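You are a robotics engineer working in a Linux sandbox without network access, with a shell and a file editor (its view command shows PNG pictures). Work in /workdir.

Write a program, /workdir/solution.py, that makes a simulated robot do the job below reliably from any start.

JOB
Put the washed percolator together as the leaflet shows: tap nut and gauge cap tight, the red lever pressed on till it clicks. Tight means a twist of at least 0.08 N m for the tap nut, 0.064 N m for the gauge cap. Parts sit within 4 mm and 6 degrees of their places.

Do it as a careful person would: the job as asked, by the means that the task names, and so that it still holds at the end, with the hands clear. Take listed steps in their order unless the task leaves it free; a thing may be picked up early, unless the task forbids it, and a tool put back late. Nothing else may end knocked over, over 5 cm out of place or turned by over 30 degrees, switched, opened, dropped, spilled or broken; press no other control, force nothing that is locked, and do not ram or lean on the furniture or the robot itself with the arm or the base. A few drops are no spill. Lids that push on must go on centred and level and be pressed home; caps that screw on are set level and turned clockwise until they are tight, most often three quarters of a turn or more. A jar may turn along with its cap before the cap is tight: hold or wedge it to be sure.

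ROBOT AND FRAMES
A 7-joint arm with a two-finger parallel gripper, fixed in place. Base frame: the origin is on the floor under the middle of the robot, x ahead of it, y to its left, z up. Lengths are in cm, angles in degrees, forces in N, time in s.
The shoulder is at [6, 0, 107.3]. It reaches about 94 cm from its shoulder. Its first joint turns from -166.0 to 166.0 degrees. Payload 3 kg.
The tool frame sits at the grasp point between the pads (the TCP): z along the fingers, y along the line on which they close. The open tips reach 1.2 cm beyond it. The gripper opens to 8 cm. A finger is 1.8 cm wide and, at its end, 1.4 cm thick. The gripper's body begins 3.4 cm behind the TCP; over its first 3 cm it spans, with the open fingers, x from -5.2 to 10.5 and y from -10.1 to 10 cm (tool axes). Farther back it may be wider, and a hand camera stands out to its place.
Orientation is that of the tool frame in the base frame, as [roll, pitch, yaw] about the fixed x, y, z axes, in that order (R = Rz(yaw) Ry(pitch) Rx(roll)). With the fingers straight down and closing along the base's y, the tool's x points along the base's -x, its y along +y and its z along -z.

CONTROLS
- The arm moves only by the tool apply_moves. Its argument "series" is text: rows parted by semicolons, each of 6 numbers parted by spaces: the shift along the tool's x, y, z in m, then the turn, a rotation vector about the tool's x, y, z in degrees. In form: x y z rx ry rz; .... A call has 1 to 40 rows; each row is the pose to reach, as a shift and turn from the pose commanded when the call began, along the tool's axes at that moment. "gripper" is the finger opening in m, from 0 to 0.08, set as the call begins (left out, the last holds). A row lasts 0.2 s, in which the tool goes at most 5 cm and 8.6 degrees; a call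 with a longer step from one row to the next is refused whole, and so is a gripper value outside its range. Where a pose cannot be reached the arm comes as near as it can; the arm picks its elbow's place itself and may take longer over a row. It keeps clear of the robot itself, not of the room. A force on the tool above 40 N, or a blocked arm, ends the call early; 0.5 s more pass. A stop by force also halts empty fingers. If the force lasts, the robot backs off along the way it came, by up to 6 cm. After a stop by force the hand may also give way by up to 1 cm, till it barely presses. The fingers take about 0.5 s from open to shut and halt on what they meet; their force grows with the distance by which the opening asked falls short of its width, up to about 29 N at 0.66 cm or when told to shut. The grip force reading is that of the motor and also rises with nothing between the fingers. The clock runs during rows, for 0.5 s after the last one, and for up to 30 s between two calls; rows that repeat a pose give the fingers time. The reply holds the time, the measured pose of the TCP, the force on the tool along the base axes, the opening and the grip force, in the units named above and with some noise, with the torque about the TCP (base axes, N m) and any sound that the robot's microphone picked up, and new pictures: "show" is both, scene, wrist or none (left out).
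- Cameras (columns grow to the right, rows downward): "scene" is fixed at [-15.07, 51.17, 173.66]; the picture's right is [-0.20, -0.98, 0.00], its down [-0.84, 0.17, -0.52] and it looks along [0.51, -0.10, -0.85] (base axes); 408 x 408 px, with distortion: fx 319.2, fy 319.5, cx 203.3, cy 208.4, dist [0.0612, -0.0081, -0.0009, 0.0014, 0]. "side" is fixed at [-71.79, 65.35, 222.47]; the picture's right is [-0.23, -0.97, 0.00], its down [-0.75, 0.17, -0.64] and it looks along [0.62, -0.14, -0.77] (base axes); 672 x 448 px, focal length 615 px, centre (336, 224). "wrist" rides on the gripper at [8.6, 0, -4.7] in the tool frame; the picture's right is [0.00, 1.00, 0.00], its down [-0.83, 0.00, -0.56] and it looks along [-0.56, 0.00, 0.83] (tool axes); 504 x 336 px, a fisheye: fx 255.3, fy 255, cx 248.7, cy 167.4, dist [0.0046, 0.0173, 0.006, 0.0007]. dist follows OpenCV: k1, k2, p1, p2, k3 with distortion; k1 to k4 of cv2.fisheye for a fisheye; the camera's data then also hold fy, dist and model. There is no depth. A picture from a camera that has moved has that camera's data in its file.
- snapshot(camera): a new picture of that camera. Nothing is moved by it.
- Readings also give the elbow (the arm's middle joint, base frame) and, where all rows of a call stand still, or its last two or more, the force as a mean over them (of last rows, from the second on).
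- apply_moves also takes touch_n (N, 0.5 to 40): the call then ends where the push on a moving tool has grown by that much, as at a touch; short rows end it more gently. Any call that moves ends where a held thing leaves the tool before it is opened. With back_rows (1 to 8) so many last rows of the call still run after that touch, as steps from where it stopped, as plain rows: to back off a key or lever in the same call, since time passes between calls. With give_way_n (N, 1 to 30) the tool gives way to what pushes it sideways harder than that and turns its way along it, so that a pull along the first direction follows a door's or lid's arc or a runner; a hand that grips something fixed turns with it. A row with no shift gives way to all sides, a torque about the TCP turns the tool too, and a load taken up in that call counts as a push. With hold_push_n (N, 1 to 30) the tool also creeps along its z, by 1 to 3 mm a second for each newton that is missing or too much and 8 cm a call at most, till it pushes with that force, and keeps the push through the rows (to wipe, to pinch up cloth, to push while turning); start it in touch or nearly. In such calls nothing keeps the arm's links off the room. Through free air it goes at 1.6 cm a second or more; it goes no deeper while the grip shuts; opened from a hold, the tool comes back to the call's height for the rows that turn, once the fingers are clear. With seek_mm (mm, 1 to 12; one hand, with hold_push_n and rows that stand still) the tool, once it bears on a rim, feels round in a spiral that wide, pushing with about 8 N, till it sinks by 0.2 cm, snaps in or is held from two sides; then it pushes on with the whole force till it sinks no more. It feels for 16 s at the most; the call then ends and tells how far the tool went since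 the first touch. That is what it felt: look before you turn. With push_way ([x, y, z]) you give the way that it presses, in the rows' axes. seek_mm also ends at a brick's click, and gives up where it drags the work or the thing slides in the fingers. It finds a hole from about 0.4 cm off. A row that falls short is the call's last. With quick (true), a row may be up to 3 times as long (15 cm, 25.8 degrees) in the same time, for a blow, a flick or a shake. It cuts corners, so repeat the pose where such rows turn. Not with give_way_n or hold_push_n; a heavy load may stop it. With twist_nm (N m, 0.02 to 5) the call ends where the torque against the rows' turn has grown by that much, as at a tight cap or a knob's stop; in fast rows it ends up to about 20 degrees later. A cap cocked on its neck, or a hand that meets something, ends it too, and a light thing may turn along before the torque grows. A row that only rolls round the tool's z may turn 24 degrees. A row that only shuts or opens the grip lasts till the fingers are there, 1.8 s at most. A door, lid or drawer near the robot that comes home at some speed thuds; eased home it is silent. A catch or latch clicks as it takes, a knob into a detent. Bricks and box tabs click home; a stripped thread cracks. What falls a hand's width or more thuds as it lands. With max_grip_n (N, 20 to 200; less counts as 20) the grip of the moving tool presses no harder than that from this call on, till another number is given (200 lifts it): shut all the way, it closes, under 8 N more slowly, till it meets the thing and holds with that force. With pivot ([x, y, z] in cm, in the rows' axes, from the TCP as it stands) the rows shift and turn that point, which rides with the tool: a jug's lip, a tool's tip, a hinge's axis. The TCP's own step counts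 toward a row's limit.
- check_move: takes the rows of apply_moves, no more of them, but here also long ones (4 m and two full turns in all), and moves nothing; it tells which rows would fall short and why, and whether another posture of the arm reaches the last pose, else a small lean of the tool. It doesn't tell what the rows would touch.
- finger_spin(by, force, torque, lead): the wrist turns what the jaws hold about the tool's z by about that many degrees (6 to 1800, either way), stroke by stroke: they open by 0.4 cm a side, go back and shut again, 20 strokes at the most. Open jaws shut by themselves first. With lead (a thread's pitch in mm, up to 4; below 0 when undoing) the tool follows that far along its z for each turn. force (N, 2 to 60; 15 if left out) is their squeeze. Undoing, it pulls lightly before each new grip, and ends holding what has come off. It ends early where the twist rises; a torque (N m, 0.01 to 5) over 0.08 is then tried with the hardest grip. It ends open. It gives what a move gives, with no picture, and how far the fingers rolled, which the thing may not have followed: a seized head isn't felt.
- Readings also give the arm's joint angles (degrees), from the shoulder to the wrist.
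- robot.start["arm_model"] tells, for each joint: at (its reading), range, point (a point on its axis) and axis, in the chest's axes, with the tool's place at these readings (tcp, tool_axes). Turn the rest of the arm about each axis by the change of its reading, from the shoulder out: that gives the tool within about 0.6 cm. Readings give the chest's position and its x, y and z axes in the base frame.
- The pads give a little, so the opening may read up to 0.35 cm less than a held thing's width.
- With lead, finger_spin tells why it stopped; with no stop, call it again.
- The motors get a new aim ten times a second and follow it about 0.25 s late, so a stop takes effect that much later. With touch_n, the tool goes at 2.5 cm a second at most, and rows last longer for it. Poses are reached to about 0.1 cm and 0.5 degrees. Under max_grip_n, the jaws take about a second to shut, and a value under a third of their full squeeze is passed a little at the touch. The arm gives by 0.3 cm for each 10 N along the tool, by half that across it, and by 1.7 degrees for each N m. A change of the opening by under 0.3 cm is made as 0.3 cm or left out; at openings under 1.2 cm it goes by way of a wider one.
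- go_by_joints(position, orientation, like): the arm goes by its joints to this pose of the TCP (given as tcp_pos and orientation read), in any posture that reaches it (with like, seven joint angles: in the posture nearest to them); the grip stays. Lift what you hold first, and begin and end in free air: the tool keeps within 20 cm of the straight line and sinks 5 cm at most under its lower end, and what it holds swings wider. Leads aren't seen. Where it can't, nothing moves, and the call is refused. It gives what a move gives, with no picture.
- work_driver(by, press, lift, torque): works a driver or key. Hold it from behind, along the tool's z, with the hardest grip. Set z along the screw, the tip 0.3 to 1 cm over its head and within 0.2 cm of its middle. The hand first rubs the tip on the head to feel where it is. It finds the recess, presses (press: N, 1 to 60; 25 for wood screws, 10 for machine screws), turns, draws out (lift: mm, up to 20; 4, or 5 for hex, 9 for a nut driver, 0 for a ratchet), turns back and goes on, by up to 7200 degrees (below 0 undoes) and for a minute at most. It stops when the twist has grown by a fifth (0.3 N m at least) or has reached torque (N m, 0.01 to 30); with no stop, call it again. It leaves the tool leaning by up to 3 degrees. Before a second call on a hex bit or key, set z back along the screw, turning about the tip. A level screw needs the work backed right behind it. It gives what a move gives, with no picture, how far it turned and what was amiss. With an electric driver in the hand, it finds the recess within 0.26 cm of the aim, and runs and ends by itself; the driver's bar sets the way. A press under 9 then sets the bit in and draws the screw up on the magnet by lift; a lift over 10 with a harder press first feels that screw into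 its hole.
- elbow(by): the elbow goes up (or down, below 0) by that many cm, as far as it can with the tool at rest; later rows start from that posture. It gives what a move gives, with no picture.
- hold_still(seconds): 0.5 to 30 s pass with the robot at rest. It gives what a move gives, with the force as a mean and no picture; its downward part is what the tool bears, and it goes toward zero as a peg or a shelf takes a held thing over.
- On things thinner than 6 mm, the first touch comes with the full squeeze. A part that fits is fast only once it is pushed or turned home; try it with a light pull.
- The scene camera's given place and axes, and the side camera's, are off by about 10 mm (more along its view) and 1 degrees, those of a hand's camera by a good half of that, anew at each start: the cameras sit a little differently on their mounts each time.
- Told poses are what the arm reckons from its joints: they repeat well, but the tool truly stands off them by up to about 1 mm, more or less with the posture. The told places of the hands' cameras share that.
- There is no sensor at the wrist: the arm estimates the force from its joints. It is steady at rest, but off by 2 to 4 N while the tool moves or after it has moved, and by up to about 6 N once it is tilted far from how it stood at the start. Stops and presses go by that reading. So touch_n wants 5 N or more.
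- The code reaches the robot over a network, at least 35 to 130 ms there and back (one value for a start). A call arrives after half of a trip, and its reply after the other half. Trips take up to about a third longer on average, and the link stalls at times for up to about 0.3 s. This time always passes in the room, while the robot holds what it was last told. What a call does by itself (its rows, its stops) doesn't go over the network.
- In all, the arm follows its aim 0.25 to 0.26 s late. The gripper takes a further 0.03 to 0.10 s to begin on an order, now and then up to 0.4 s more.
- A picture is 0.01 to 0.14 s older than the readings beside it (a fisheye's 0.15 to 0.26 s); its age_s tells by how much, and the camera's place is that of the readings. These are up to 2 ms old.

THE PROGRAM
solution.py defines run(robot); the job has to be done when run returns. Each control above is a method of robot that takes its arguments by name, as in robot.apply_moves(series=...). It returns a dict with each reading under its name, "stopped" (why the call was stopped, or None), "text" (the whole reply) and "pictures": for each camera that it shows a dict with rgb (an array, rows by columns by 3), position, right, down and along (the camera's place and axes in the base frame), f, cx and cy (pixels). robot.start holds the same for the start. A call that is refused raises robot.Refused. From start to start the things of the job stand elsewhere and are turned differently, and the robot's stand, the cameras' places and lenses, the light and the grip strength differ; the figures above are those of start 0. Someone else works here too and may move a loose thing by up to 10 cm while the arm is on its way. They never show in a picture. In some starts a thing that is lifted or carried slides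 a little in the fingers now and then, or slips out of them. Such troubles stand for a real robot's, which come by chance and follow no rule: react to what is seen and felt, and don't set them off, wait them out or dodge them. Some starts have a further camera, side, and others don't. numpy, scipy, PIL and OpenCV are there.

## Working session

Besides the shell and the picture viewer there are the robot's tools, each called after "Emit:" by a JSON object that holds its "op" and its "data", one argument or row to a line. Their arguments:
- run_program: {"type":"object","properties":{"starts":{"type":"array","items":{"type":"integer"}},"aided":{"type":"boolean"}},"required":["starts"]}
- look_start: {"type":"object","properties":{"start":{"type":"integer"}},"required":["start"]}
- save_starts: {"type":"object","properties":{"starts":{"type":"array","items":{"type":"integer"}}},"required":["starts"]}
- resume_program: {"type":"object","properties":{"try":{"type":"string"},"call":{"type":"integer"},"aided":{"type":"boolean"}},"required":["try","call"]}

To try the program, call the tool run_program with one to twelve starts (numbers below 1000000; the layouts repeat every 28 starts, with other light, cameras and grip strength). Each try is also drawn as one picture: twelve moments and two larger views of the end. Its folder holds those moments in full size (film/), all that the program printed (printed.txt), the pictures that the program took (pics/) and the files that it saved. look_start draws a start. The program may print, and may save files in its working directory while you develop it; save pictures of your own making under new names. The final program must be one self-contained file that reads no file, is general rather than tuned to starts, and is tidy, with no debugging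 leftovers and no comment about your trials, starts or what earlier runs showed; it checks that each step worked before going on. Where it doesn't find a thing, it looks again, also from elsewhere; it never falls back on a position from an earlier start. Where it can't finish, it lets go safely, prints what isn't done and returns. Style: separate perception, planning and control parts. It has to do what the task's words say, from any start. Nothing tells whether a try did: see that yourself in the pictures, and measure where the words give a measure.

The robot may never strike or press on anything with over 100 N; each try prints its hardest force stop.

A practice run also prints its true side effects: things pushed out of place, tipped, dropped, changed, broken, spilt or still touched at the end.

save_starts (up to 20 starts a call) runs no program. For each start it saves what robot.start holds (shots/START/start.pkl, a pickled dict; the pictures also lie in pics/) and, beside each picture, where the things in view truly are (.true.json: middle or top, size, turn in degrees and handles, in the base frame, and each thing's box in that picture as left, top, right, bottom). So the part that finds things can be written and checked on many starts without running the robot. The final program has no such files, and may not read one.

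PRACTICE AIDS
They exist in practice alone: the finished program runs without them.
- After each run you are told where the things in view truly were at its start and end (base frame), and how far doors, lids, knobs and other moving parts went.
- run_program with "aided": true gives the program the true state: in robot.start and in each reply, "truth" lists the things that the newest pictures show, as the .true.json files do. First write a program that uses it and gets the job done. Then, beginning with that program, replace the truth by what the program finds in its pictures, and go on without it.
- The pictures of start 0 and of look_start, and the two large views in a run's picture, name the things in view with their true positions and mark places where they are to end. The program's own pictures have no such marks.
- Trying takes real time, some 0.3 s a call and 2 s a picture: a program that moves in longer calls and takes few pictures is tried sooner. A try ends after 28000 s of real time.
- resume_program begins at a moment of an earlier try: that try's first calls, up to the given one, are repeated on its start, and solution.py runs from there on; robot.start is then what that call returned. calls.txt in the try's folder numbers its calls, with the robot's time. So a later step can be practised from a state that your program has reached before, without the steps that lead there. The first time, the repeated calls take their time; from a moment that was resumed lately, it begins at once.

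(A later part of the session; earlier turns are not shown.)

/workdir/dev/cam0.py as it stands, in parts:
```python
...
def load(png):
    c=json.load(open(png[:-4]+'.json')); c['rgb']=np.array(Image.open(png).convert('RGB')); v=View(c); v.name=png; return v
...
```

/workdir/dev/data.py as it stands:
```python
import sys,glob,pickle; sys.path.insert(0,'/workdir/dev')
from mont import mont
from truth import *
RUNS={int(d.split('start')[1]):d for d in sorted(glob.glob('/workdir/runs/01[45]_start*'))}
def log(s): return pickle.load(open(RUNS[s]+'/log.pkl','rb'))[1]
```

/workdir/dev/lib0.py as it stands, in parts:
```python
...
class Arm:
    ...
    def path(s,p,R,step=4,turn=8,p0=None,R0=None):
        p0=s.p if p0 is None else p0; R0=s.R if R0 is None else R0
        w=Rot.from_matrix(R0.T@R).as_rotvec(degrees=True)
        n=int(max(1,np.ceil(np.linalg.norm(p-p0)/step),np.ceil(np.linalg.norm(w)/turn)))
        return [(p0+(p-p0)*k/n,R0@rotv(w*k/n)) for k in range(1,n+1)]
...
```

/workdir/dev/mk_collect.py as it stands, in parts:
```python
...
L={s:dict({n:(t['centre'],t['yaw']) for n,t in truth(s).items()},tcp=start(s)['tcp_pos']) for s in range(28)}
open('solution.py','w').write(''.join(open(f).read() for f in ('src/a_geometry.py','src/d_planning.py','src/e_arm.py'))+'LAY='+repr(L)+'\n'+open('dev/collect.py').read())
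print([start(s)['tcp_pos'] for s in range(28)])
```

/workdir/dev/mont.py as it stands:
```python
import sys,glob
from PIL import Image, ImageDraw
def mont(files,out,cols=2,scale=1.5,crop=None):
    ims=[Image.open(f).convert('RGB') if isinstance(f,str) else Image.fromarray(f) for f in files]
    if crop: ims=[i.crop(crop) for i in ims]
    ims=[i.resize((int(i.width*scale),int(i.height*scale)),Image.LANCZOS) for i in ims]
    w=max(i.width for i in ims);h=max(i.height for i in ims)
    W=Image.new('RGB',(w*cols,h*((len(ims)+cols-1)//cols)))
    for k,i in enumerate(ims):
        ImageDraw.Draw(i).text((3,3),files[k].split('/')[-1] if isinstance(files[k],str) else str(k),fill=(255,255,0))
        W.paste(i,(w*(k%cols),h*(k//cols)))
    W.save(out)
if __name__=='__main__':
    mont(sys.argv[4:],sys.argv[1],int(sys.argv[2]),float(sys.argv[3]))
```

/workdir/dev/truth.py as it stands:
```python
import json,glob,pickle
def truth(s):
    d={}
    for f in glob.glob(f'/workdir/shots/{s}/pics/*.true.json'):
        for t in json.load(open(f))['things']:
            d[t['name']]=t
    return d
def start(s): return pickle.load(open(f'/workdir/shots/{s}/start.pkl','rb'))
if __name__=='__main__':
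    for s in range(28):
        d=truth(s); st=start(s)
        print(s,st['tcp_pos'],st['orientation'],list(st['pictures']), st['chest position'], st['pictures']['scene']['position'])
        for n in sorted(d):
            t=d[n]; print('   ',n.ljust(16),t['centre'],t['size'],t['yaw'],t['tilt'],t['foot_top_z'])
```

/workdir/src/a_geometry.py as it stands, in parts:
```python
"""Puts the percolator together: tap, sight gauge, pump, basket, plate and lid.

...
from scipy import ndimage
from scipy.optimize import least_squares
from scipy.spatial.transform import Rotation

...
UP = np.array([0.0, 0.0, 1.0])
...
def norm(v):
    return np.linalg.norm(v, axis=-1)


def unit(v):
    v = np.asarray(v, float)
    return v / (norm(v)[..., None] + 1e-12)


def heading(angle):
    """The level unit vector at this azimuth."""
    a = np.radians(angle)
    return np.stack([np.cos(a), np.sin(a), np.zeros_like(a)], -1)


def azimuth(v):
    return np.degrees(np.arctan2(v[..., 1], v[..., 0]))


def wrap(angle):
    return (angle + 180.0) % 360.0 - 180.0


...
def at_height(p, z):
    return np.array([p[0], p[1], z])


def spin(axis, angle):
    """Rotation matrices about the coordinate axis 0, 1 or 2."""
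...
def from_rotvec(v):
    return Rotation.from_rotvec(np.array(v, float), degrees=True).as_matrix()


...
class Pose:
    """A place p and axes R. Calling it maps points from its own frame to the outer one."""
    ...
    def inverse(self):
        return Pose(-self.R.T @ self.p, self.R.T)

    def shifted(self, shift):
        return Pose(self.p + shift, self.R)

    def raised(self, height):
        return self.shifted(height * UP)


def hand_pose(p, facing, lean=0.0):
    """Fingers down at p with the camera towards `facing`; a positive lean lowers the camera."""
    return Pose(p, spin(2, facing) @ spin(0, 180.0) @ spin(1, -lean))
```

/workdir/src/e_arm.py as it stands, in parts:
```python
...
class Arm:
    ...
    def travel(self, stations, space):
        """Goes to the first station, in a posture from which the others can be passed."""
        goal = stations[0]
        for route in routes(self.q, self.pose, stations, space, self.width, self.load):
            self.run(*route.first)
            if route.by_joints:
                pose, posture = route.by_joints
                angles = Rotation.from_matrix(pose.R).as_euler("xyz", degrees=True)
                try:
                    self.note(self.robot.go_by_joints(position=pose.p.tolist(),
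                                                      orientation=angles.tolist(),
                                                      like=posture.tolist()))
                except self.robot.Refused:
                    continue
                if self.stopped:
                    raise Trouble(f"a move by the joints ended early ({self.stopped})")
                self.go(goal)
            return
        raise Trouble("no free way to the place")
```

View /workdir/view/a.png

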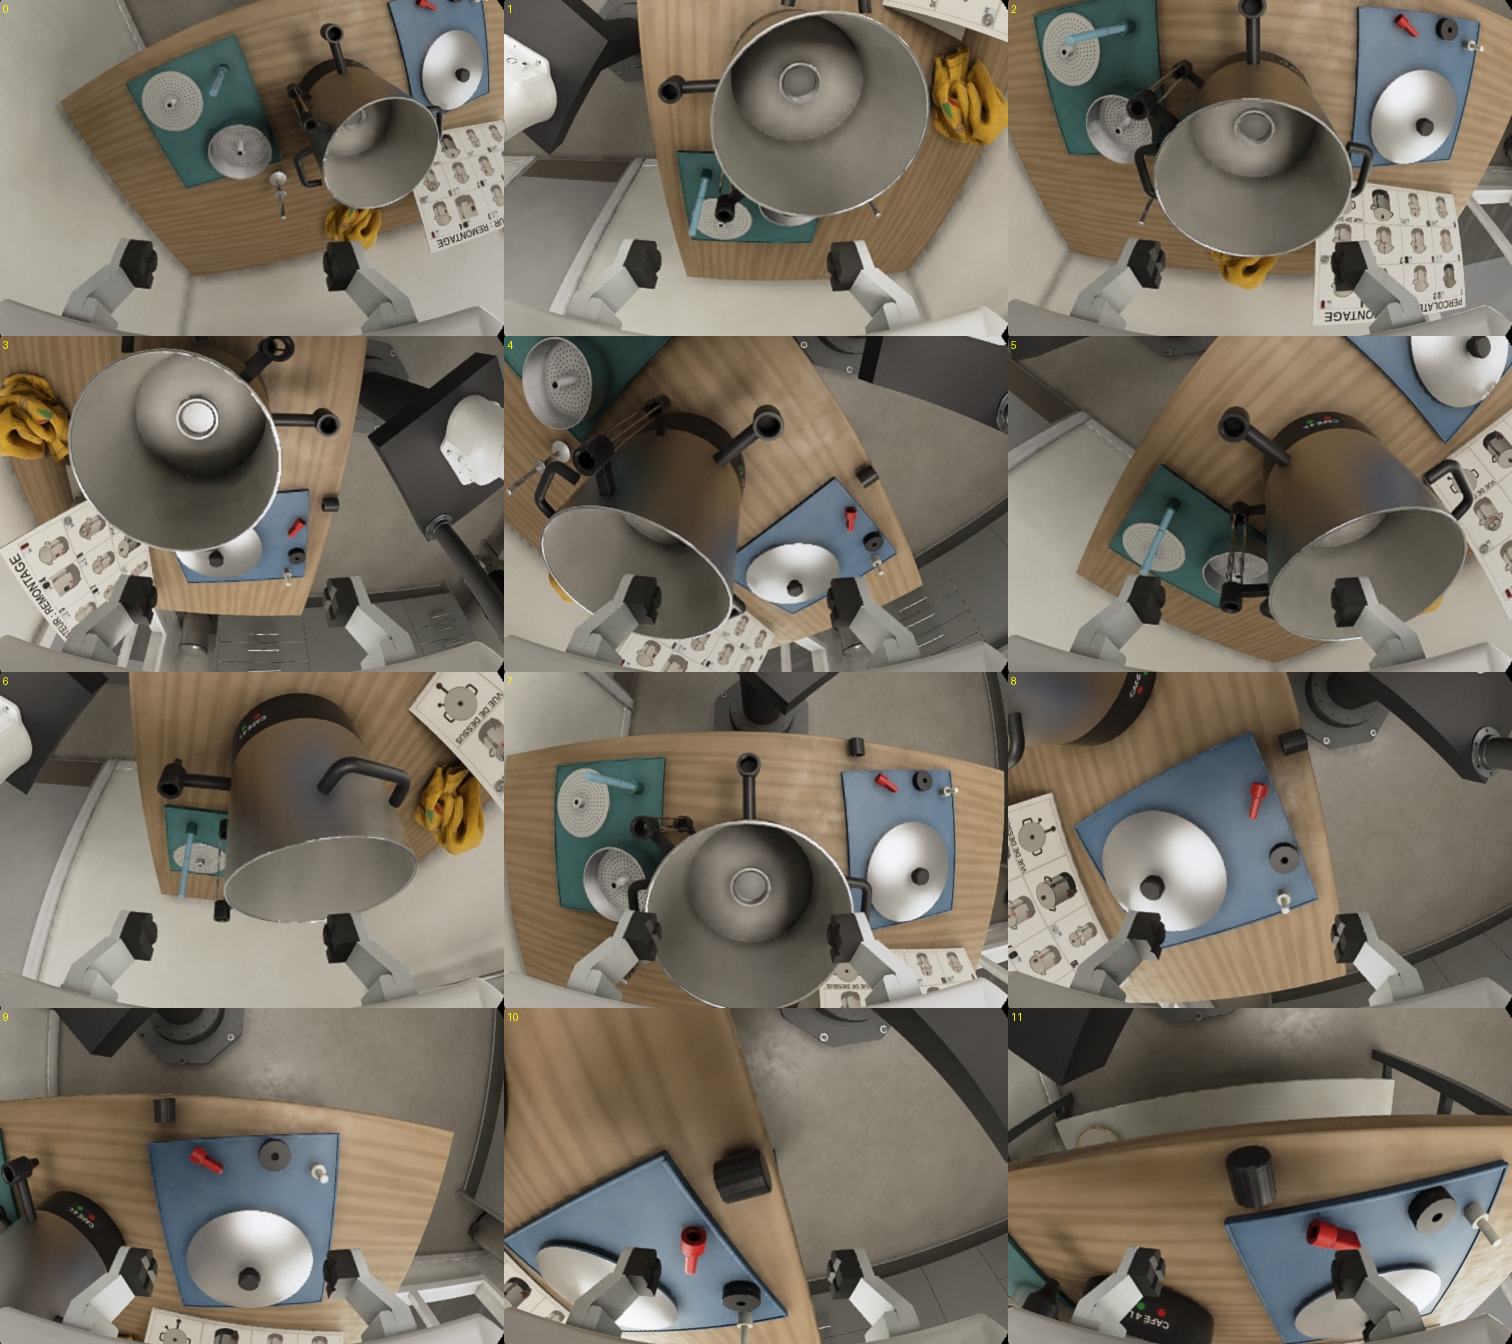

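```bash
cd /workdir; python3 - <<'E'
s=open('src/a_geometry.py').read()
s=s.replace("from scipy.optimize import least_squares\n","from scipy.spatial import ConvexHull\n")
s=s.replace('''    def raised(self, height):
        return self.shifted(height * UP)
''','''    def raised(self, height):
        return self.shifted(height * UP)

    def nudged(self, x, frame):
        """Shifted by x[:3] and turned by x[3:] about a frame's origin, along that frame's axes."""
        return frame @ Pose(x[:3], from_rotvec(x[3:])) @ frame.inverse() @ self
''')
open('src/a_geometry.py','w').write(s)
E
cat > src/b_shapes.py <<'E'
# ======================================================================================
# The shapes of the things
# ======================================================================================

EDGE = np.dtype([("point", float, 3), ("along", float, 3), ("faces", float, (2, 3)),
                 ("crease", bool), ("ridge", bool), ("body", bool)])


def circle(z, radius, at=(0, 0, 0)):
    count = int(28 + 6 * radius)
    return at_height(at, z) + radius * heading(np.arange(count) * 360 / count)


class Solid:
    """A convex body: the planes of its faces and points along its edges."""

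    def __init__(self, corners):
        hull = ConvexHull(corners)
        self.planes = np.unique(hull.equations.round(5), axis=0)
        normals, edges = hull.equations[:, :3], []
        for i, neighbours in enumerate(hull.neighbors):
            for j in neighbours[neighbours > i]:
                bend = normals[i] @ normals[j]
                if bend < 0.9999:
                    a, b = hull.points[np.intersect1d(hull.simplices[i], hull.simplices[j])]
                    count = int(norm(b - a) / 0.3) + 1
                    edges += [(a + (k + 0.5) / count * (b - a), unit(b - a), normals[[i, j]],
                               bend < 0.7, False, True) for k in range(count)]
        self.edges = np.array(edges, EDGE)

    def entry(self, eye, rays):
        """How far from the eye each ray enters the body; infinite where it passes by."""
        slope = rays @ self.planes[:, :3].T + 1e-12
        reach = -(self.planes[:, :3] @ eye + self.planes[:, 3]) / slope
        first = np.where(slope < 0, reach, 0).max(-1)
        return np.where(first < np.where(slope > 0, reach, np.inf).min(-1) - 0.02, first, np.inf)


def drum(bottom, top, radius, top_radius=None, at=(0, 0, 0)):
    lower = circle(0, radius)
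    upper = lower * (top_radius or radius) / radius
    return Solid(np.concatenate([lower + at_height(at, bottom), upper + at_height(at, top)]))


def box(xs, ys, zs, turn=0.0):
    return Solid(np.array([[x, y, z] for x in xs for y in ys for z in zs]) @ spin(2, turn).T)


def ring(z, radius, side=1, ridge=False, at=(0, 0, 0)):
    """A hole's edge or a thin bright ridge, seen from above (side 1) or from below (-1)."""
    return np.array([(p, unit(np.cross(UP, p - at)), [side * UP] * 2, True, ridge, False)
                     for p in circle(z, radius, at)], EDGE)


class Shape:
    """Solids with rings on them. Screens hide what is behind them but have no edges."""

    def __init__(self, solids=(), rings=(), screens=()):
        self.solids = [*solids, *screens]
        self.edges = np.concatenate([np.zeros(0, EDGE), *(s.edges for s in solids), *rings])

    def entry(self, eye, rays):
        return np.min([s.entry(eye, rays) for s in self.solids], 0, initial=np.inf)

    def outline(self, eye):
        """The edge points that an eye at this place sees."""
        edges = self.edges
        front = np.einsum("nkj,nj->nk", edges["faces"], eye - edges["point"]) > 0
        edges = edges[(front.sum(1) == 1) | (edges["crease"] & front.any(1))]
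        rays = edges["point"] - eye
        return edges[self.entry(eye, unit(rays)) > norm(rays) - 0.12]


# The pot's frame stands on the table under its middle, with x towards the tap.
RIM_Z, RIM_RADIUS, POT_FLOOR_Z = 24.6, 10.0, 8.0
TAP, GAUGE = at_height(17.5 * heading(0), 12.2), at_height(13.5 * heading(45), RIM_Z)
POT_WALL = [box((9.75, 10.0), (-2.0, 2.0), (0, RIM_Z - 0.2), turn) for turn in range(0, 360, 20)]
POT_RIM = Shape(rings=[ring(RIM_Z, 9.83, ridge=True)])
POT_FITTINGS = Shape([drum(8.2, TAP[2], 1.6, at=TAP), drum(22.0, RIM_Z, 1.05, at=GAUGE)],
                     screens=POT_WALL)
POT = Shape([drum(8.2, TAP[2], 1.6, at=TAP), drum(22.0, RIM_Z, 1.05, at=GAUGE)],
            [POT_RIM.edges, ring(9.0, 2.83, ridge=True), ring(TAP[2], 1.35, at=TAP)], POT_WALL)

SHAPES = {
 'tap plunger': Shape([drum(0, 2.0, 1.0), drum(2.0, 4.9, 0.5)]),
 'tap nut': Shape([drum(0, 1.8, 2.1)], [ring(1.8, 0.55)]),
 'tap lever': Shape([drum(0, 1.7, 1.05), box((-0.5, 0.5), (-0.95, 0.95), (1.7, 4.6))], [ring(0, 0.6, -1)]),
 'sight tube': Shape([drum(0, 16.6, 0.6)]),
 'gauge cap': Shape([drum(0, 3.1, 1.5)]),
 'pump stem': Shape([drum(0, 0.6, 2.2), drum(0.6, 15.2, 0.5), drum(6.8, 7.1, 1.3)]),
 'filter basket': Shape([drum(0, 5, 7)], [ring(5, .9), ring(5, .55)]),
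 'spreader plate': Shape([drum(0, .3, 7.2), drum(.3, 2.0, 1.05)], [ring(2, .55)]),
 'percolator lid': Shape([drum(1.2, 2.7, 10.3, 2), drum(3.6, 5.3, 1.6)]),
}


E
cat > src/c_vision.py <<'E'
# ======================================================================================
# Perception: pictures of the hand camera, and shapes found in them
# ======================================================================================

HAND_BODY = box((-3.2, 3.2), (-10.2, 10.2), (-10, -3.4))
DIRECTIONS = 8


def hand_shape(opening):
    gap = opening / 2
    return Shape(screens=[HAND_BODY] + [
        solid for s in (1, -1) for solid in (
            box((-0.9, 0.9), (s * gap, s * (gap + 1.4)), (-1.0, 1.2)),
            box((-1.05, 1.05), (s * (gap + 0.3), s * (gap + 2.7)), (-3.6, -1.0)))])


class View:
    """A fisheye picture, the camera's pose, and what stands in the way of its sight."""

    def __init__(self, picture, hand, opening):
        axes = np.array([picture[key] for key in ("right", "down", "along")]).T
        self.told = Pose(picture["position"], Rotation.from_matrix(axes).as_matrix())
        self.focal = np.array([picture["f"], picture.get("fy", picture["f"])])
        self.centre = np.array([picture["cx"], picture["cy"]])
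        self.bends = np.array([*picture["dist"][3::-1], 1.0])
        self.rgb = cv2.GaussianBlur(picture["rgb"].astype(np.float32), (0, 0), 0.6)
        self.hand, self.opening = hand, opening
        self.edge_maps, self.tints = self.find_edges(), {}
        self.aim(Pose())

    def aim(self, correction, obstacles=()):
        """Corrects the camera's told pose and maps how far it sees past (shape, pose) pairs."""
        self.camera = self.told @ correction
        height, width = self.rgb.shape[:2]
        rays = self.rays(np.stack(np.meshgrid(np.arange(1, width, 3), np.arange(1, height, 3)), -1))
        depth = np.min([shape.entry(pose.inverse()(self.camera.p), rays @ pose.R)
                        for shape, pose in [(hand_shape(self.opening), self.hand), *obstacles]], 0)
        self.depth = ndimage.minimum_filter(depth, 3, mode="constant").repeat(3, 0).repeat(3, 1)

    def find_edges(self):
        """For each direction, how clear an edge across it lies at or next to each pixel."""
        image = cv2.GaussianBlur(self.rgb, (0, 0), 0.6)
        light = cv2.GaussianBlur(image.mean(2), (0, 0), 2) + 30
        du, dv = (cv2.Sobel(image, -1, k, 1 - k, scale=1 / 8) for k in (1, 0))
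        ways = heading(np.arange(DIRECTIONS) * 180 / DIRECTIONS).astype(np.float32)
        slopes = np.array([norm(du * c + dv * s) / light for c, s, _ in ways])
        across = np.maximum(slopes - np.roll(slopes, DIRECTIONS // 2, 0) - 0.015, 0)
        return np.array([cv2.GaussianBlur(x / (x + 0.05), (0, 0), 0.8) for x in across])

    def lens(self, points):
        """Pixels of points that are given in the camera's frame."""
        off = np.hypot(points[..., 0], points[..., 1]) + 1e-9
        angle = np.minimum(np.arctan2(off, points[..., 2]), 1.5)
        scale = angle * np.polyval(self.bends, angle ** 2) / off
        return points[..., :2] * scale[..., None] * self.focal + self.centre

    def rays(self, pixels):
        m = (pixels - self.centre) / self.focal
        angle = bent = norm(m) + 1e-9
        for _ in range(8):
            angle = bent / np.polyval(self.bends, angle ** 2)
        local = np.concatenate([m * (np.sin(angle) / bent)[..., None], np.cos(angle)[..., None]], -1)
        return local @ self.camera.R.T

    def cells(self, pixels):
        height, width = self.rgb.shape[:2]
        cells = np.clip(np.rint(pixels), 0, [width - 1, height - 1]).astype(int)
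        return cells[..., 1], cells[..., 0]

    def sees(self, points):
        """Pixels of points in the camera's frame, and whether nothing hides them."""
        pixels = self.lens(points)
        return pixels, norm(points) < self.depth[self.cells(pixels)]

    def outline(self, shape, pose):
        """A shape's edges at a pose in the camera's frame, and their outward pixel normals."""
        edges = shape.outline(pose.inverse().p)
        pixels = self.lens(pose(edges["point"]))
        along = unit(self.lens(pose(edges["point"] + 0.01 * edges["along"])) - pixels)
        out = self.lens(pose(edges["point"] + 0.01 * edges["faces"].sum(1))) - pixels
        normals = along[:, ::-1] * [1, -1]
        return edges, normals * np.where((normals * out).sum(1) < 0, -1, 1)[:, None]

    def match(self, shape, pose, reach):
        """Looks for a shape's edges up to `reach` pixels from where they should be."""
        edges, normals = self.outline(shape, pose)
        pixels, seen = self.sees(pose(edges["point"]))
        edges, normals, pixels = edges[seen], normals[seen], pixels[seen]
        if not len(edges):
            return edges["point"], pixels, normals, np.zeros(0)
        steps = np.arange(-reach - 1.75, reach + 1.8, 0.25)
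        probes = (pixels[:, None] + normals[:, None] * steps[:, None]).astype(np.float32)
        colour = cv2.remap(self.rgb, probes, None, cv2.INTER_CUBIC, borderMode=cv2.BORDER_REPLICATE)
        grey, steps = colour.mean(2), steps[6:-6]
        response = np.where(edges["ridge"][:, None], grey[:, 6:-6] - (grey[:, :-12] + grey[:, 12:]) / 2,
                            norm(colour[:, 8:-4] - colour[:, 4:-8])) / (grey.mean(1)[:, None] + 30)
        before, middle, after = response[:, :-2], response[:, 1:-1], response[:, 2:]
        peaks = np.where((middle >= before) & (middle > after), middle, 0)
        best = np.arange(len(edges)), (peaks * np.exp(-(steps[1:-1] / reach) ** 2 / 2)).argmax(1)
        bend = np.minimum(before - 2 * middle + after, -1e-9)[best]
        offset = steps[1:-1][best[1]] + np.clip((before - after)[best] / bend, -1, 1) / 8
        weight = np.clip((peaks[best] - 0.02) / 0.06, 0, 1)
        return edges["point"], pixels + normals * offset[:, None], normals, weight


def fit_edges(shape, views, relative, spread, reaches=(4, 2.5, 1.5, 1.5)):
    """Finds the values x, each within about its spread of 0, at which a shape fits the views.

    relative(x, view) is the shape's pose in the camera's frame. Also returns, for each view,
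    how many edge points are in sight and how many of them lie on an edge of the picture.
    """
    x, prior = np.zeros(len(spread)), np.diag((2.0 / np.array(spread)) ** 2)
    for reach in reaches:
        matches = [view.match(shape, relative(x, view), reach) for view in views]

        def misfits(x):
            return [((view.lens(relative(x, view)(points)) - pixels) * normals).sum(1)
                    for view, (points, pixels, normals, _) in zip(views, matches)]

        error, weight = np.concatenate(misfits(x)), np.concatenate([m[3] for m in matches])
        J = np.stack([np.concatenate(misfits(x + d)) - error for d in np.eye(len(x)) / 100], 1) * 100
        step = np.zeros(len(x))
        for _ in range(5):
            trusted = J.T * weight / (1 + ((error + J @ step) * 3 / reach) ** 2)
            step = -np.linalg.solve(trusted @ J + prior, trusted @ error + prior @ x)
        x = x + step
    return x, np.array([(len(e), (m[3] / (1 + (e / 0.8) ** 4)).sum()) for e, m in zip(misfits(x), matches)])


def scan(shape, R, spots, views, tint=None):
    """How well a shape with axes R matches the views at each of the spots (0 to 1)."""
    score, count, full = np.zeros((3, len(spots)))
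    tiles = np.unique(np.floor(spots[:, :2] / 6) @ [1, 1000], return_inverse=True)[1]
    for view in views:
        inward = view.camera.inverse()
        for tile in range(tiles.max(initial=-1) + 1):
            here = tiles == tile
            edges, normals = view.outline(shape, inward @ Pose(spots[here].mean(0), R))
            thin = slice(None, None, len(edges) // 60 + 1)
            edges, normals = edges[thin], normals[thin]
            pixels, seen = view.sees(inward(spots[here, None] + edges["point"] @ R.T))
            ways = np.rint(azimuth(normals) * DIRECTIONS / 180).astype(int) % DIRECTIONS
            match = view.edge_maps[(ways, *view.cells(pixels))]
            if tint:
                inside = view.tint(tint)[view.cells(pixels - 2 * normals)]
                match = match * np.where(edges["body"], 0.2 + 0.8 * inside, 1)
            score[here] += (match * seen).sum(1)
            count[here] += seen.sum(1)
            full[here] += len(edges)
    return score / np.maximum(count, 0.7 * full + 1)


def grid(centre, reach, step, levels=(0.0,)):
    """Spots within a level distance of the centre, at these heights above it."""
    line_ = np.arange(-np.floor(reach / step), reach / step + 1e-6) * step
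    offsets = np.stack(np.meshgrid(line_, line_, levels), -1).reshape(-1, 3)
    return centre + offsets[norm(offsets[:, :2]) <= reach + 1e-6]


E
cat > dev/v0.py <<'E'
import sys,time,pickle; sys.path.insert(0,'/workdir/dev')
for f in ('a_geometry','b_shapes','c_vision'): exec(open(f'/workdir/src/{f}.py').read())
from data import *
np.set_printoptions(precision=2,suppress=True,linewidth=200)
def views(s,tags=None):
    o=[]
    for tag,pic,tr,p,R,w in log(s):
        if tags and tag not in tags: continue
        v=View(pic,Pose(p,R),w); v.tag=tag; v.truth={t['name']:t for t in tr}; v.raw=pic['rgb']; o.append(v)
    return o
def true_pot(s):
    P=truth(s)['percolator']; t=P['yaw']-90
    return Pose(at_height(np.array(P['centre'])-4.4*heading(t),74),spin(2,t))
def overlay(v,items,centre=None,half=None,size=300,gain=1.,mask=False):
    im=v.raw.copy()
    if mask: im[v.depth[:336,:504]<50]//=2
    if centre is None: M=np.array([[size/336,0,0],[0,size/336,0.]]); dims=(int(size*1.5),size)
    else:
        q=v.camera.inverse()(centre); c=v.lens(q); k=size/(2*half*255/norm(q)); M=np.array([[k,0,size/2-k*c[0]],[0,k,size/2-k*c[1]]]); dims=(size,size)
    im=cv2.warpAffine(im,M,dims,flags=cv2.INTER_CUBIC); im=(255*(im/255.)**(1/gain)).astype(np.uint8)
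    for shape,pose in items:
        rel=v.camera.inverse()@pose; e=shape.outline(rel.inverse().p); px,seen=v.sees(rel(e['point']))
        for u,ok in zip(px@M[:,:2].T+M[:,2],seen):
            if abs(u).max()<1e4: cv2.circle(im,(int(u[0]*8),int(u[1]*8)),5,(0,255,0) if ok else (255,0,255),-1,cv2.LINE_AA,3)
    return im
def section(v,pose,rmax,z0,z1,px=60,gain=1.):
    s=unit(np.cross(pose.axis,v.camera.p-pose.p)); r=np.arange(-rmax,rmax,1/px); z=np.arange(z1,z0,-1/px)
    q=v.lens(v.camera.inverse()(pose.p+r[None,:,None]*s+z[:,None,None]*pose.axis)).astype(np.float32)
    im=cv2.remap(v.raw,q,None,cv2.INTER_CUBIC); im=(255*(im/255.)**(1/gain)).astype(np.uint8)
    for k in range(int(np.ceil(z0)),int(z1)+1):
        y=int((z1-k)*px); cv2.putText(im,str(k),(0,y),0,.4,(255,255,0))
        for j in np.arange(-int(rmax),int(rmax)+.1,.5): cv2.circle(im,(int((j+rmax)*px),y),1,(0,255,0),-1)
    return im
E
cat > dev/p1.py <<'E'
exec(open('/workdir/dev/v0.py').read())
C={}
for s in sorted(RUNS):
    t0=time.time(); V=views(s,('survey','pot')); T=true_pot(s)
    spots=grid(np.array([55,20,74.]),38,.4,(-.8,0,.8)); sc=scan(POT_RIM,np.eye(3),spots,V[:1]); b=spots[sc.argmax()]
    second=sc[norm(spots-b)>3].max()
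    ys=np.arange(0,360,2.); sy=np.array([scan(POT_FITTINGS,spin(2,y),grid(b,.5,.5),V[:1]).max() for y in ys]); y=ys[sy.argmax()]
    pot=Pose(b,spin(2,y))
    def rel(x,v): return (v.told@Pose(x[6:9],from_rotvec(x[9:]))).inverse()@pot.nudged(x[:6],pot)
    x,sup=fit_edges(POT,V,rel,[1,1,1,.01,.01,3,.7,.7,.7,.7,.7,.7],(14,10,7,5,3,2,1.5,1.5))
    p=pot.nudged(x[:6],pot); C[s]=(x[6:],p.p,p.R)
    print(s,'rim %.2f %.2f yaw %.2f %.2f'%(sc.max(),second,sy.max(),sy[abs(wrap(ys-y))>12].max()),b-T.p,int(wrap(y-azimuth(T.R[:,0]))),'|',p.p-T.p,'%.1f'%wrap(azimuth(p.R[:,0])-azimuth(T.R[:,0])),x[6:],(sup[:,1]/sup[:,0]).round(1),'%.0fs'%(time.time()-t0))
pickle.dump(C,open('dev/cal.pkl','wb'))
E
python3 dev/p1.py
```

```text
1 rim 0.65 0.38 yaw 0.47 0.31 [-0.51  0.29  0.8 ] -3 | [ 0.02 -0.01 -0.08] 0.2 [-0.46 -0.14  0.19 -0.31 -0.65 -0.7 ] [0.7 0.7 0.7 0.7 0.6 0.5 0.6 0.7] 2s
3 rim 0.67 0.33 yaw 0.42 0.35 [-1.4 -0.5  0.8] 2 | [-0.04  0.12 -0.06] 0.5 [-0.03  0.73  0.58  0.07  0.71 -0.32] [0.7 0.7 0.7 0.7 0.5 0.6 0.5 0.7] 2s
4 rim 0.66 0.34 yaw 0.47 0.35 [-0.21 -0.51  0.  ] 1 | [-0.07 -0.01  0.04] 0.1 [ 0.46  0.53 -0.57  0.08 -0.67 -0.42] [0.7 0.7 0.7 0.7 0.6 0.6 0.6 0.7] 1s
5 rim 0.68 0.35 yaw 0.48 0.38 [ 0.29 -0.31  0.8 ] -1 | [-0.16 -0.03 -0.15] 0.7 [ 0.3  -0.33  0.49  0.29 -0.16 -0.06] [0.6 0.7 0.6 0.7 0.6 0.5 0.6 0.6] 1s
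6 rim 0.68 0.32 yaw 0.46 0.43 [ 0.5  -0.52 -0.8 ] -1 | [-0.06  0.02 -0.11] 0.7 [ 0.57 -0.04 -1.36 -0.09 -0.37  0.15] [0.6 0.7 0.7 0.7 0.6 0.7 0.6 0.7] 1s
9 rim 0.62 0.36 yaw 0.54 0.41 [-0.2 -0.7  0.8] 0 | [-0.12  0.11 -0.05] 0.4 [-0.03 -0.27  1.31 -0.05  0.17 -0.41] [0.7 0.7 0.7 0.7 0.6 0.6 0.6 0.7] 1s
10 rim 0.61 0.32 yaw 0.42 0.39 [-0.51 -0.71  0.  ] -3 | [-0.1   0.02 -0.17] 0.3 [ 0.32  0.35 -0.6  -0.08 -0.87  0.39] [0.6 0.7 0.6 0.7 0.6 0.6 0.5] 2s
11 rim 0.65 0.34 yaw 0.51 0.34 [ 0.49 -0.41 -0.8 ] 1 | [-0.09 -0.02 -0.07] 0.6 [ 0.3  -0.03 -1.25  0.04 -0.32  0.64] [0.7 0.7 0.6 0.7 0.6 0.6 0.6 0.7] 1s
13 rim 0.67 0.32 yaw 0.53 0.37 [ 0.14 -0.27  0.  ] -2 | [-0.03 -0.08 -0.04] -0.4 [ 0.15 -0.34  0.21 -0.33 -0.22  0.09] [0.7 0.7 0.6 0.7 0.6 0.6 0.5 0.7] 1s
14 rim 0.58 0.30 yaw 0.45 0.32 [ 0.7 -0.   0. ] 2 | [-0.07  0.11 -0.06] 0.9 [ 0.28 -0.19 -0.41  0.12  0.01  0.45] [0.6 0.7 0.7 0.7 0.6 0.6 0.5 0.7] 1s
16 rim 0.67 0.33 yaw 0.50 0.36 [-0.11 -0.61  0.  ] -1 | [-0.08  0.02 -0.09] 0.1 [ 0.15  0.2  -0.19 -0.01 -0.06  0.2 ] [0.7 0.7 0.7 0.7 0.6 0.6 0.5 0.7] 2s
19 rim 0.59 0.30 yaw 0.51 0.32 [-1.8  0.7  0. ] 2 | [-0.05  0.17 -0.02] 0.4 [-0.35  0.22  0.02 -0.66 -0.02 -0.46] [0.7 0.7 0.7 0.8 0.6 0.6 0.6 0.7] 1s
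20 rim 0.62 0.32 yaw 0.53 0.36 [-0.11 -0.31 -0.8 ] 1 | [-0.07 -0.05 -0.05] 0.1 [-0.34  0.48  0.27 -0.23  0.82  0.44] [0.7 0.7 0.7 0.7 0.6 0.6 0.6 0.7] 1s
22 rim 0.67 0.32 yaw 0.52 0.34 [ 0.36 -0.37 -0.8 ] -2 | [-0.07 -0.1  -0.09] 0.2 [ 0.33 -0.34 -0.16 -0.48  0.17  0.43] [0.7 0.7 0.7 0.7 0.7 0.7 0.6 0.7] 1s
25 rim 0.61 0.33 yaw 0.58 0.40 [-0.8   0.15  0.8 ] 2 | [-0.04  0.14  0.  ] 0.5 [-0.68  0.15  0.89  0.01  0.24  0.23] [0.7 0.7 0.7 0.7 0.6 0.7 0.6 0.7] 2s
27 rim 0.68 0.32 yaw 0.49 0.35 [-0.11 -0.41  0.  ] -1 | [-0.01 -0.02 -0.12] 0.2 [ 0.27  0.25  0.38 -0.3  -0.26  0.09] [0.7 0.7 0.7 0.7 0.5 0.6 0.5 0.7] 1s
```

```bash
cd /workdir; cat >> dev/v0.py <<'E'
def calibrated(s,tags=None):
    x,p,R=pickle.load(open('/workdir/dev/cal.pkl','rb'))[s]; V=views(s,tags); pot=Pose(p,R)
    for v in V: v.aim(Pose(x[:3],from_rotvec(x[3:])))
    return V,pot
E
cat > dev/p2.py <<'E'
exec(open('/workdir/dev/v0.py').read())
ims=[]
for s in (6,25):
    V,pot=calibrated(s,('pot',))
    for k in (1,3,4): ims.append(overlay(V[k],[(POT,pot)],pot(TAP),3.2,250,1.6))
    for k in (1,3,4): ims.append(overlay(V[k],[(POT,pot)],pot(GAUGE),2.5,250,1.6))
    for k in (0,1): ims.append(overlay(V[k],[(POT,pot)],pot([0,0,9]),4,250,1.))
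    ims.append(overlay(V[1],[(POT,pot)],pot([9.8,0,24.6]),1.5,250,1.))
    ims.append(overlay(V[3],[(POT,pot)],pot([9.8,0,24.6]),1.5,250,1.))
    ims.append(overlay(V[1],[],V[1].hand([0,4,0]),5,250,1.,True))
    ims.append(overlay(V[1],[],V[1].hand([0,-4,0]),5,250,1.,True))
mont(ims,'view/a.png',6,1)
E
python3 dev/p2.py
```

```text
(no output)
```

View /workdir/view/a.png

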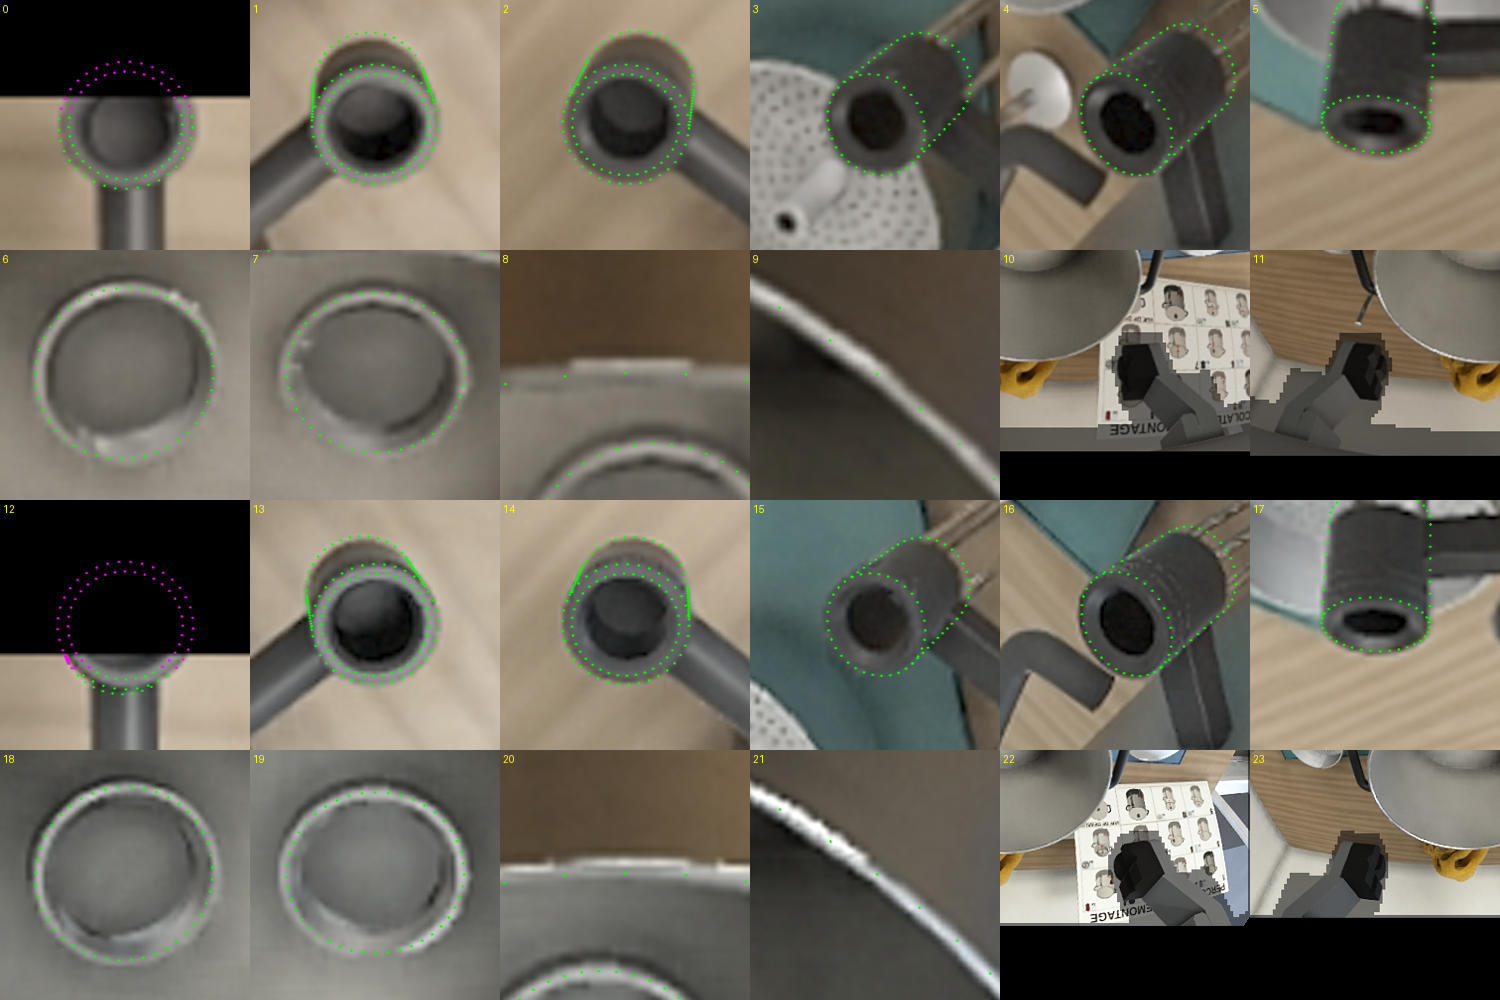

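```bash
cd /workdir; python3 - <<'E'
s=open('src/b_shapes.py').read()
s=s.replace('''("crease", bool), ("ridge", bool), ("body", bool)])''','''("crease", bool), ("ridge", bool), ("body", bool), ("sunk", float)])''')
s=s.replace("bend < 0.7, False, True) for k","bend < 0.7, False, True, 0) for k")
s=s.replace('''def ring(z, radius, side=1, ridge=False, at=(0, 0, 0)):
    """A hole's edge or a thin bright ridge, seen from above (side 1) or from below (-1)."""
    return np.array([(p, unit(np.cross(UP, p - at)), [side * UP] * 2, True, ridge, False)
                     for p in circle(z, radius, at)], EDGE)''','''def ring(z, radius, side=1, ridge=False, sunk=0.0, at=(0, 0, 0)):
    """A hole's edge or a thin bright ridge on an upper (side 1) or lower (-1) face at height z."""
    return np.array([(p, unit(np.cross(UP, p - at)), [side * UP] * 2, True, ridge, False, sunk)
                     for p in circle(z - side * sunk, radius, at)], EDGE)''')
s=s.replace('''rays = edges["point"] - eye''','''rays = edges["point"] + edges["sunk"][:, None] * edges["faces"][:, 0] - eye''')
s=s.replace("ring(TAP[2], 1.35, at=TAP)]","ring(TAP[2], 1.05, sunk=0.3, at=TAP), ring(RIM_Z, 0.67, sunk=0.28, at=GAUGE)]")
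open('src/b_shapes.py','w').write(s)
E
cat >> dev/v0.py <<'E'
def dims_fit(shape,sets,groups,reach=1.5):
    """sets: list of (views, relative, x, spread); groups: name -> f(points)->(N,3) displacement per unit"""
    names=list(groups); H=np.eye(len(names))*4; g=np.zeros(len(names)); each=[]
    for views,relative,x,spread in sets:
        M=[v.match(shape,relative(x,v),reach) for v in views]
        def mis(x,grp=None): return np.concatenate([((v.lens(relative(x,v)(P+(grp(P)/100 if grp else 0)))-px)*n).sum(1) for v,(P,px,n,_) in zip(views,M)])
        e=mis(x); w0=np.concatenate([m[3] for m in M])
        J=np.stack([mis(x+d)-e for d in np.eye(len(x))/100]+[mis(x,groups[n])-e for n in names],1)*100
        k=len(x); pr=np.diag(np.r_[(2/np.array(spread))**2,np.full(len(names),1.)]); st=np.zeros(J.shape[1]); x0=np.r_[x,np.zeros(len(names))]
        for _ in range(8):
            T=J.T*w0/(1+((e+J@st)/.5)**2); A=T@J+pr; b=T@e+pr@x0; st=-np.linalg.solve(A,b)
        each.append(st[k:]); S=A[k:,:k]@np.linalg.inv(A[:k,:k]); H+=A[k:,k:]-S@A[:k,k:]; g+=b[k:]-S@b[:k]
    d=-np.linalg.solve(H,g)
    print('  '.join(f'{n} {a:+.3f}({b:.2f})' for n,a,b in zip(names,d,np.std(each,0))))
def sel(P,z=None,r=None,at=(0,0,0)):
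    m=np.ones(len(P),bool)
    if z is not None: m&=(abs(P[:,2]-z)<.01) if np.isscalar(z) else ((P[:,2]>z[0]-.01)&(P[:,2]<z[1]+.01))
    if r is not None: m&=abs(norm((P-at)[:,:2])-r)<.06
    return m[:,None]
def dR(z=None,r=None,at=(0,0,0)): return lambda P: sel(P,z,r,at)*unit((P-at)*[1,1,0])
def dZ(z=None,r=None,at=(0,0,0)): return lambda P: sel(P,z,r,at)*UP
E
cat > dev/p3.py <<'E'
exec(open('/workdir/dev/v0.py').read())
C=pickle.load(open('dev/cal.pkl','rb')); sets=[]
for s in sorted(RUNS):
    V,pot=calibrated(s,('survey','pot'))
    def rel(x,v,pot=pot): return (v.told@Pose(x[6:9],from_rotvec(x[9:]))).inverse()@pot.nudged(x[:6],pot)
    sets.append((V,rel,np.r_[np.zeros(6),C[s][0]],[1,1,1,.01,.01,3,.7,.7,.7,.7,.7,.7]))
near=lambda P,c:(norm((P-c)[:,:2])<2)[:,None]
G={'rimr':dR(RIM_Z,9.83),'wellr':dR(9,2.83),'wellz':dZ(9,2.83),'tapr':dR(None,1.6,TAP),'tapz':dZ(12.2,1.6,TAP),'tapz0':dZ(8.2,1.6,TAP),'borer':dR(None,1.05,TAP),'borez':dZ(None,1.05,TAP),
 'tapx':lambda P:near(P,TAP)*heading(0),'gr':dR(None,1.05,GAUGE),'gz':dZ(RIM_Z,1.05,GAUGE),'gz0':dZ(22,1.05,GAUGE),'gbr':dR(None,.67,GAUGE),'gbz':dZ(None,.67,GAUGE),'gx':lambda P:near(P,GAUGE)*heading(45),'gy':lambda P:near(P,GAUGE)*heading(135)}
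dims_fit(POT,sets,G,2.5)
E
python3 dev/p1.py | cut -c1-150 | cut -d'|' -f2 | head -8; python3 dev/p3.py
```

```text
 [ 0.03  0.01 -0.07] 0.2 [-0.43 -0.13  0.21 -0.31 -0.69 -0.72] [0.7 0.8 0.7 0.8 0.6 0.6 0.6 0.7]
 [-0.03  0.12 -0.07] 0.3 [-0.02  0.72  0.59  0.05  0.69 -0.29] [0.7 0.7 0.7 0.8 0.5 0.6 0.6 0.7] 3s
 [-0.07  0.01  0.04] 0.1 [ 0.47  0.52 -0.55  0.07 -0.66 -0.47] [0.7 0.8 0.7 0.8 0.6 0.7 0.7 0.7] 
 [-0.16 -0.02 -0.16] 0.6 [ 0.32 -0.34  0.51  0.3  -0.19 -0.07] [0.6 0.7 0.6 0.8 0.6 0.6 0.6 0.7]
 [-0.06  0.05 -0.09] 0.6 [ 0.61 -0.04 -1.37 -0.12 -0.42  0.1 ] [0.7 0.7 0.6 0.7 0.6 0.7 0.6 0.7]
 [-0.11  0.11 -0.03] 0.3 [ 0.   -0.26  1.32 -0.04  0.1  -0.36] [0.7 0.7 0.6 0.8 0.7 0.6 0.6 0.7] 2s
 [-0.09  0.03 -0.14] 0.1 [ 0.33  0.38 -0.61 -0.01 -0.92  0.36] [0.6 0.7 0.6 0.8 0.6 0.6 0.5] 3s
 [-0.09 -0.02 -0.08] 0.5 [ 0.3  -0.04 -1.24  0.05 -0.33  0.63] [0.7 0.7 0.7 0.7 0.6 0.6 0.6 0.7]
rimr +0.004(0.01)  wellr -0.011(0.01)  wellz +0.335(0.03)  tapr -0.010(0.01)  tapz +0.067(0.03)  tapz0 +0.726(0.03)  borer +0.042(0.03)  borez +0.118(0.03)  tapx -0.029(0.02)  gr -0.009(0.01)  gz +0.082(0.02)  gz0 +0.312(0.10)  gbr -0.030(0.01)  gbz +0.202(0.03)  gx -0.013(0.02)  gy +0.015(0.01)
```

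```bash
cd /workdir; python3 - <<'E'
s=open('src/b_shapes.py').read()
a=s.index("POT_RIM = "); b=s.index("SHAPES = ")
s=s[:a]+'''TAP_BODY, GAUGE_HEAD = drum(9.0, TAP[2], 1.59, at=TAP), drum(22.3, RIM_Z, 1.04, at=GAUGE)
POT_RIM = Shape(rings=[ring(RIM_Z - 0.07, 9.83, ridge=True)])
POT_FITTINGS = Shape([TAP_BODY, GAUGE_HEAD], screens=POT_WALL)
POT = Shape([TAP_BODY, GAUGE_HEAD],
            [POT_RIM.edges, ring(9.3, 2.82, ridge=True), ring(TAP[2], 1.09, sunk=0.25, at=TAP),
             ring(RIM_Z, 0.64, sunk=0.16, at=GAUGE)], POT_WALL)

'''+s[b:]
s=s.replace("17.5 * heading(0)","17.47 * heading(0)")
open('src/b_shapes.py','w').write(s)
s=open('dev/p3.py').read()
s=s.replace("dR(RIM_Z,9.83)","dR(None,9.83)").replace("(9,2.83)","(None,2.82)").replace("dZ(8.2,","dZ(9,").replace("dZ(22,","dZ(22.3,").replace("(None,1.05,TAP)","(None,1.09,TAP)").replace(".67,",".64,")
open('dev/p3.py','w').write(s)
E
python3 dev/p1.py | cut -d'|' -f2 | cut -c1-66; python3 dev/p3.py
cat > dev/p4.py <<'E'
exec(open('/workdir/dev/v0.py').read())
import cam0
C=pickle.load(open('dev/cal.pkl','rb'))
TS=Shape([TAP_BODY],[ring(TAP[2], 1.09, sunk=0.25, at=TAP)],POT_WALL); GS=Shape([GAUGE_HEAD],[ring(RIM_Z, 0.64, sunk=0.16, at=GAUGE)],POT_WALL)
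for s in sorted(RUNS):
    V,pot=calibrated(s,('pot',)); o=[]
    for S in (TS,GS):
      r=[]
      for v in V[:5]:
        x,sup=fit_edges(S,[v],lambda x,v:v.camera.inverse()@pot.nudged(np.r_[x,0,0,0,0],pot),[.5,.5])
        if sup[0,0]>60 and sup[0,1]>.4*sup[0,0]: r.append(x)
      r=np.array(r); o.append(f'{len(r)} mean {r.mean(0)} max dev {norm(r-r.mean(0)).max():.3f}')
    print(s,*o)
E
python3 dev/p4.py
```

```text
 [ 0.01  0.01 -0.04] 0.2 [-0.5  -0.22  0.25 -0.5  -0.54 -0.79] [0.
 [-0.04  0.11 -0.04] 0.2 [-0.03  0.67  0.63 -0.05  0.68 -0.25] [0.
 [-0.08  0.01  0.05] 0.1 [ 0.43  0.47 -0.49 -0.05 -0.57 -0.57] [0.
 [-0.18 -0.02 -0.15] 0.7 [ 0.26 -0.39  0.56  0.19 -0.06 -0.22] [0.
 [-0.05  0.03 -0.08] 0.6 [ 0.53 -0.12 -1.29 -0.26 -0.29  0.05] [0.
 [-0.12  0.12 -0.01] 0.3 [ 0.01 -0.34  1.39 -0.22  0.09 -0.44] [0.
 [-0.1   0.02 -0.16] 0.2 [ 0.29  0.25 -0.52 -0.23 -0.81  0.3 ] [0.
 [-0.11 -0.02 -0.03] 0.6 [ 0.25 -0.1  -1.2  -0.11 -0.22  0.51] [0.
 [-0.05 -0.07 -0.04] -0.4 [ 0.1  -0.43  0.3  -0.49 -0.11 -0.06] [0
 [-0.07  0.09 -0.07] 0.7 [ 0.29 -0.28 -0.33 -0.01 -0.04  0.53] [0.
 [-0.1   0.03 -0.05] 0.2 [ 0.13  0.14 -0.15 -0.15  0.01  0.05] [0.
 [-0.05  0.17 -0.01] 0.3 [-0.36  0.17  0.08 -0.76 -0.01 -0.45] [0.
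 [-0.08 -0.05 -0.05] 0.1 [-0.43  0.4   0.36 -0.39  1.01  0.31] [0.
 [-0.07 -0.11 -0.07] 0.2 [ 0.27 -0.42 -0.06 -0.64  0.28  0.36] [0.
 [-0.05  0.12 -0.01] 0.3 [-0.67  0.05  0.99 -0.18  0.18  0.33] [0.
 [-0.01 -0.03 -0.08] 0.0 [ 0.25  0.19  0.43 -0.39 -0.22  0.06] [0.
rimr +0.002(0.01)  wellr -0.001(0.01)  wellz -0.025(0.03)  tapr +0.003(0.01)  tapz +0.003(0.03)  tapz0 -0.115(0.03)  borer +0.012(0.03)  borez +0.017(0.03)  tapx -0.002(0.02)  gr -0.003(0.01)  gz +0.041(0.02)  gz0 +0.038(0.02)  gbr -0.010(0.01)  gbz +0.069(0.02)  gx -0.015(0.02)  gy +0.006(0.02)
1 4 mean [ 0.011 -0.01 ] max dev 0.039 4 mean [-0.037  0.036] max dev 0.119
3 4 mean [-0.013 -0.027] max dev 0.033 4 mean [-0.014  0.012] max dev 0.055
4 4 mean [-0.012 -0.011] max dev 0.045 4 mean [-0.008  0.008] max dev 0.032
5 4 mean [ 0.005 -0.012] max dev 0.039 4 mean [-0.004  0.022] max dev 0.067
6 4 mean [-0.009 -0.016] max dev 0.025 5 mean [-0.03   0.043] max dev 0.094
9 4 mean [ 0.003 -0.025] max dev 0.024 4 mean [-0.03   0.038] max dev 0.046
10 4 mean [-0.014 -0.016] max dev 0.023 4 mean [-0.012  0.011] max dev 0.062
11 4 mean [ 0.002 -0.016] max dev 0.039 5 mean [-0.005  0.02 ] max dev 0.063
13 4 mean [ 0.015 -0.02 ] max dev 0.045 4 mean [-0.013  0.013] max dev 0.034
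14 4 mean [ 0.005 -0.027] max dev 0.033 5 mean [-0.012  0.02 ] max dev 0.051
16 4 mean [-0.01  -0.005] max dev 0.031 4 mean [-0.013  0.028] max dev 0.077
19 4 mean [ 0.01  -0.014] max dev 0.037 4 mean [-0.014  0.03 ] max dev 0.034
20 4 mean [ 0.004 -0.023] max dev 0.028 4 mean [-0.017  0.022] max dev 0.036
22 4 mean [ 0.003 -0.011] max dev 0.047 4 mean [-0.012  0.015] max dev 0.058
25 4 mean [ 0.    -0.015] max dev 0.039 4 mean [-0.013  0.015] max dev 0.040
27 4 mean [-0.002 -0.023] max dev 0.063 4 mean [-0.025  0.041] max dev 0.070
```

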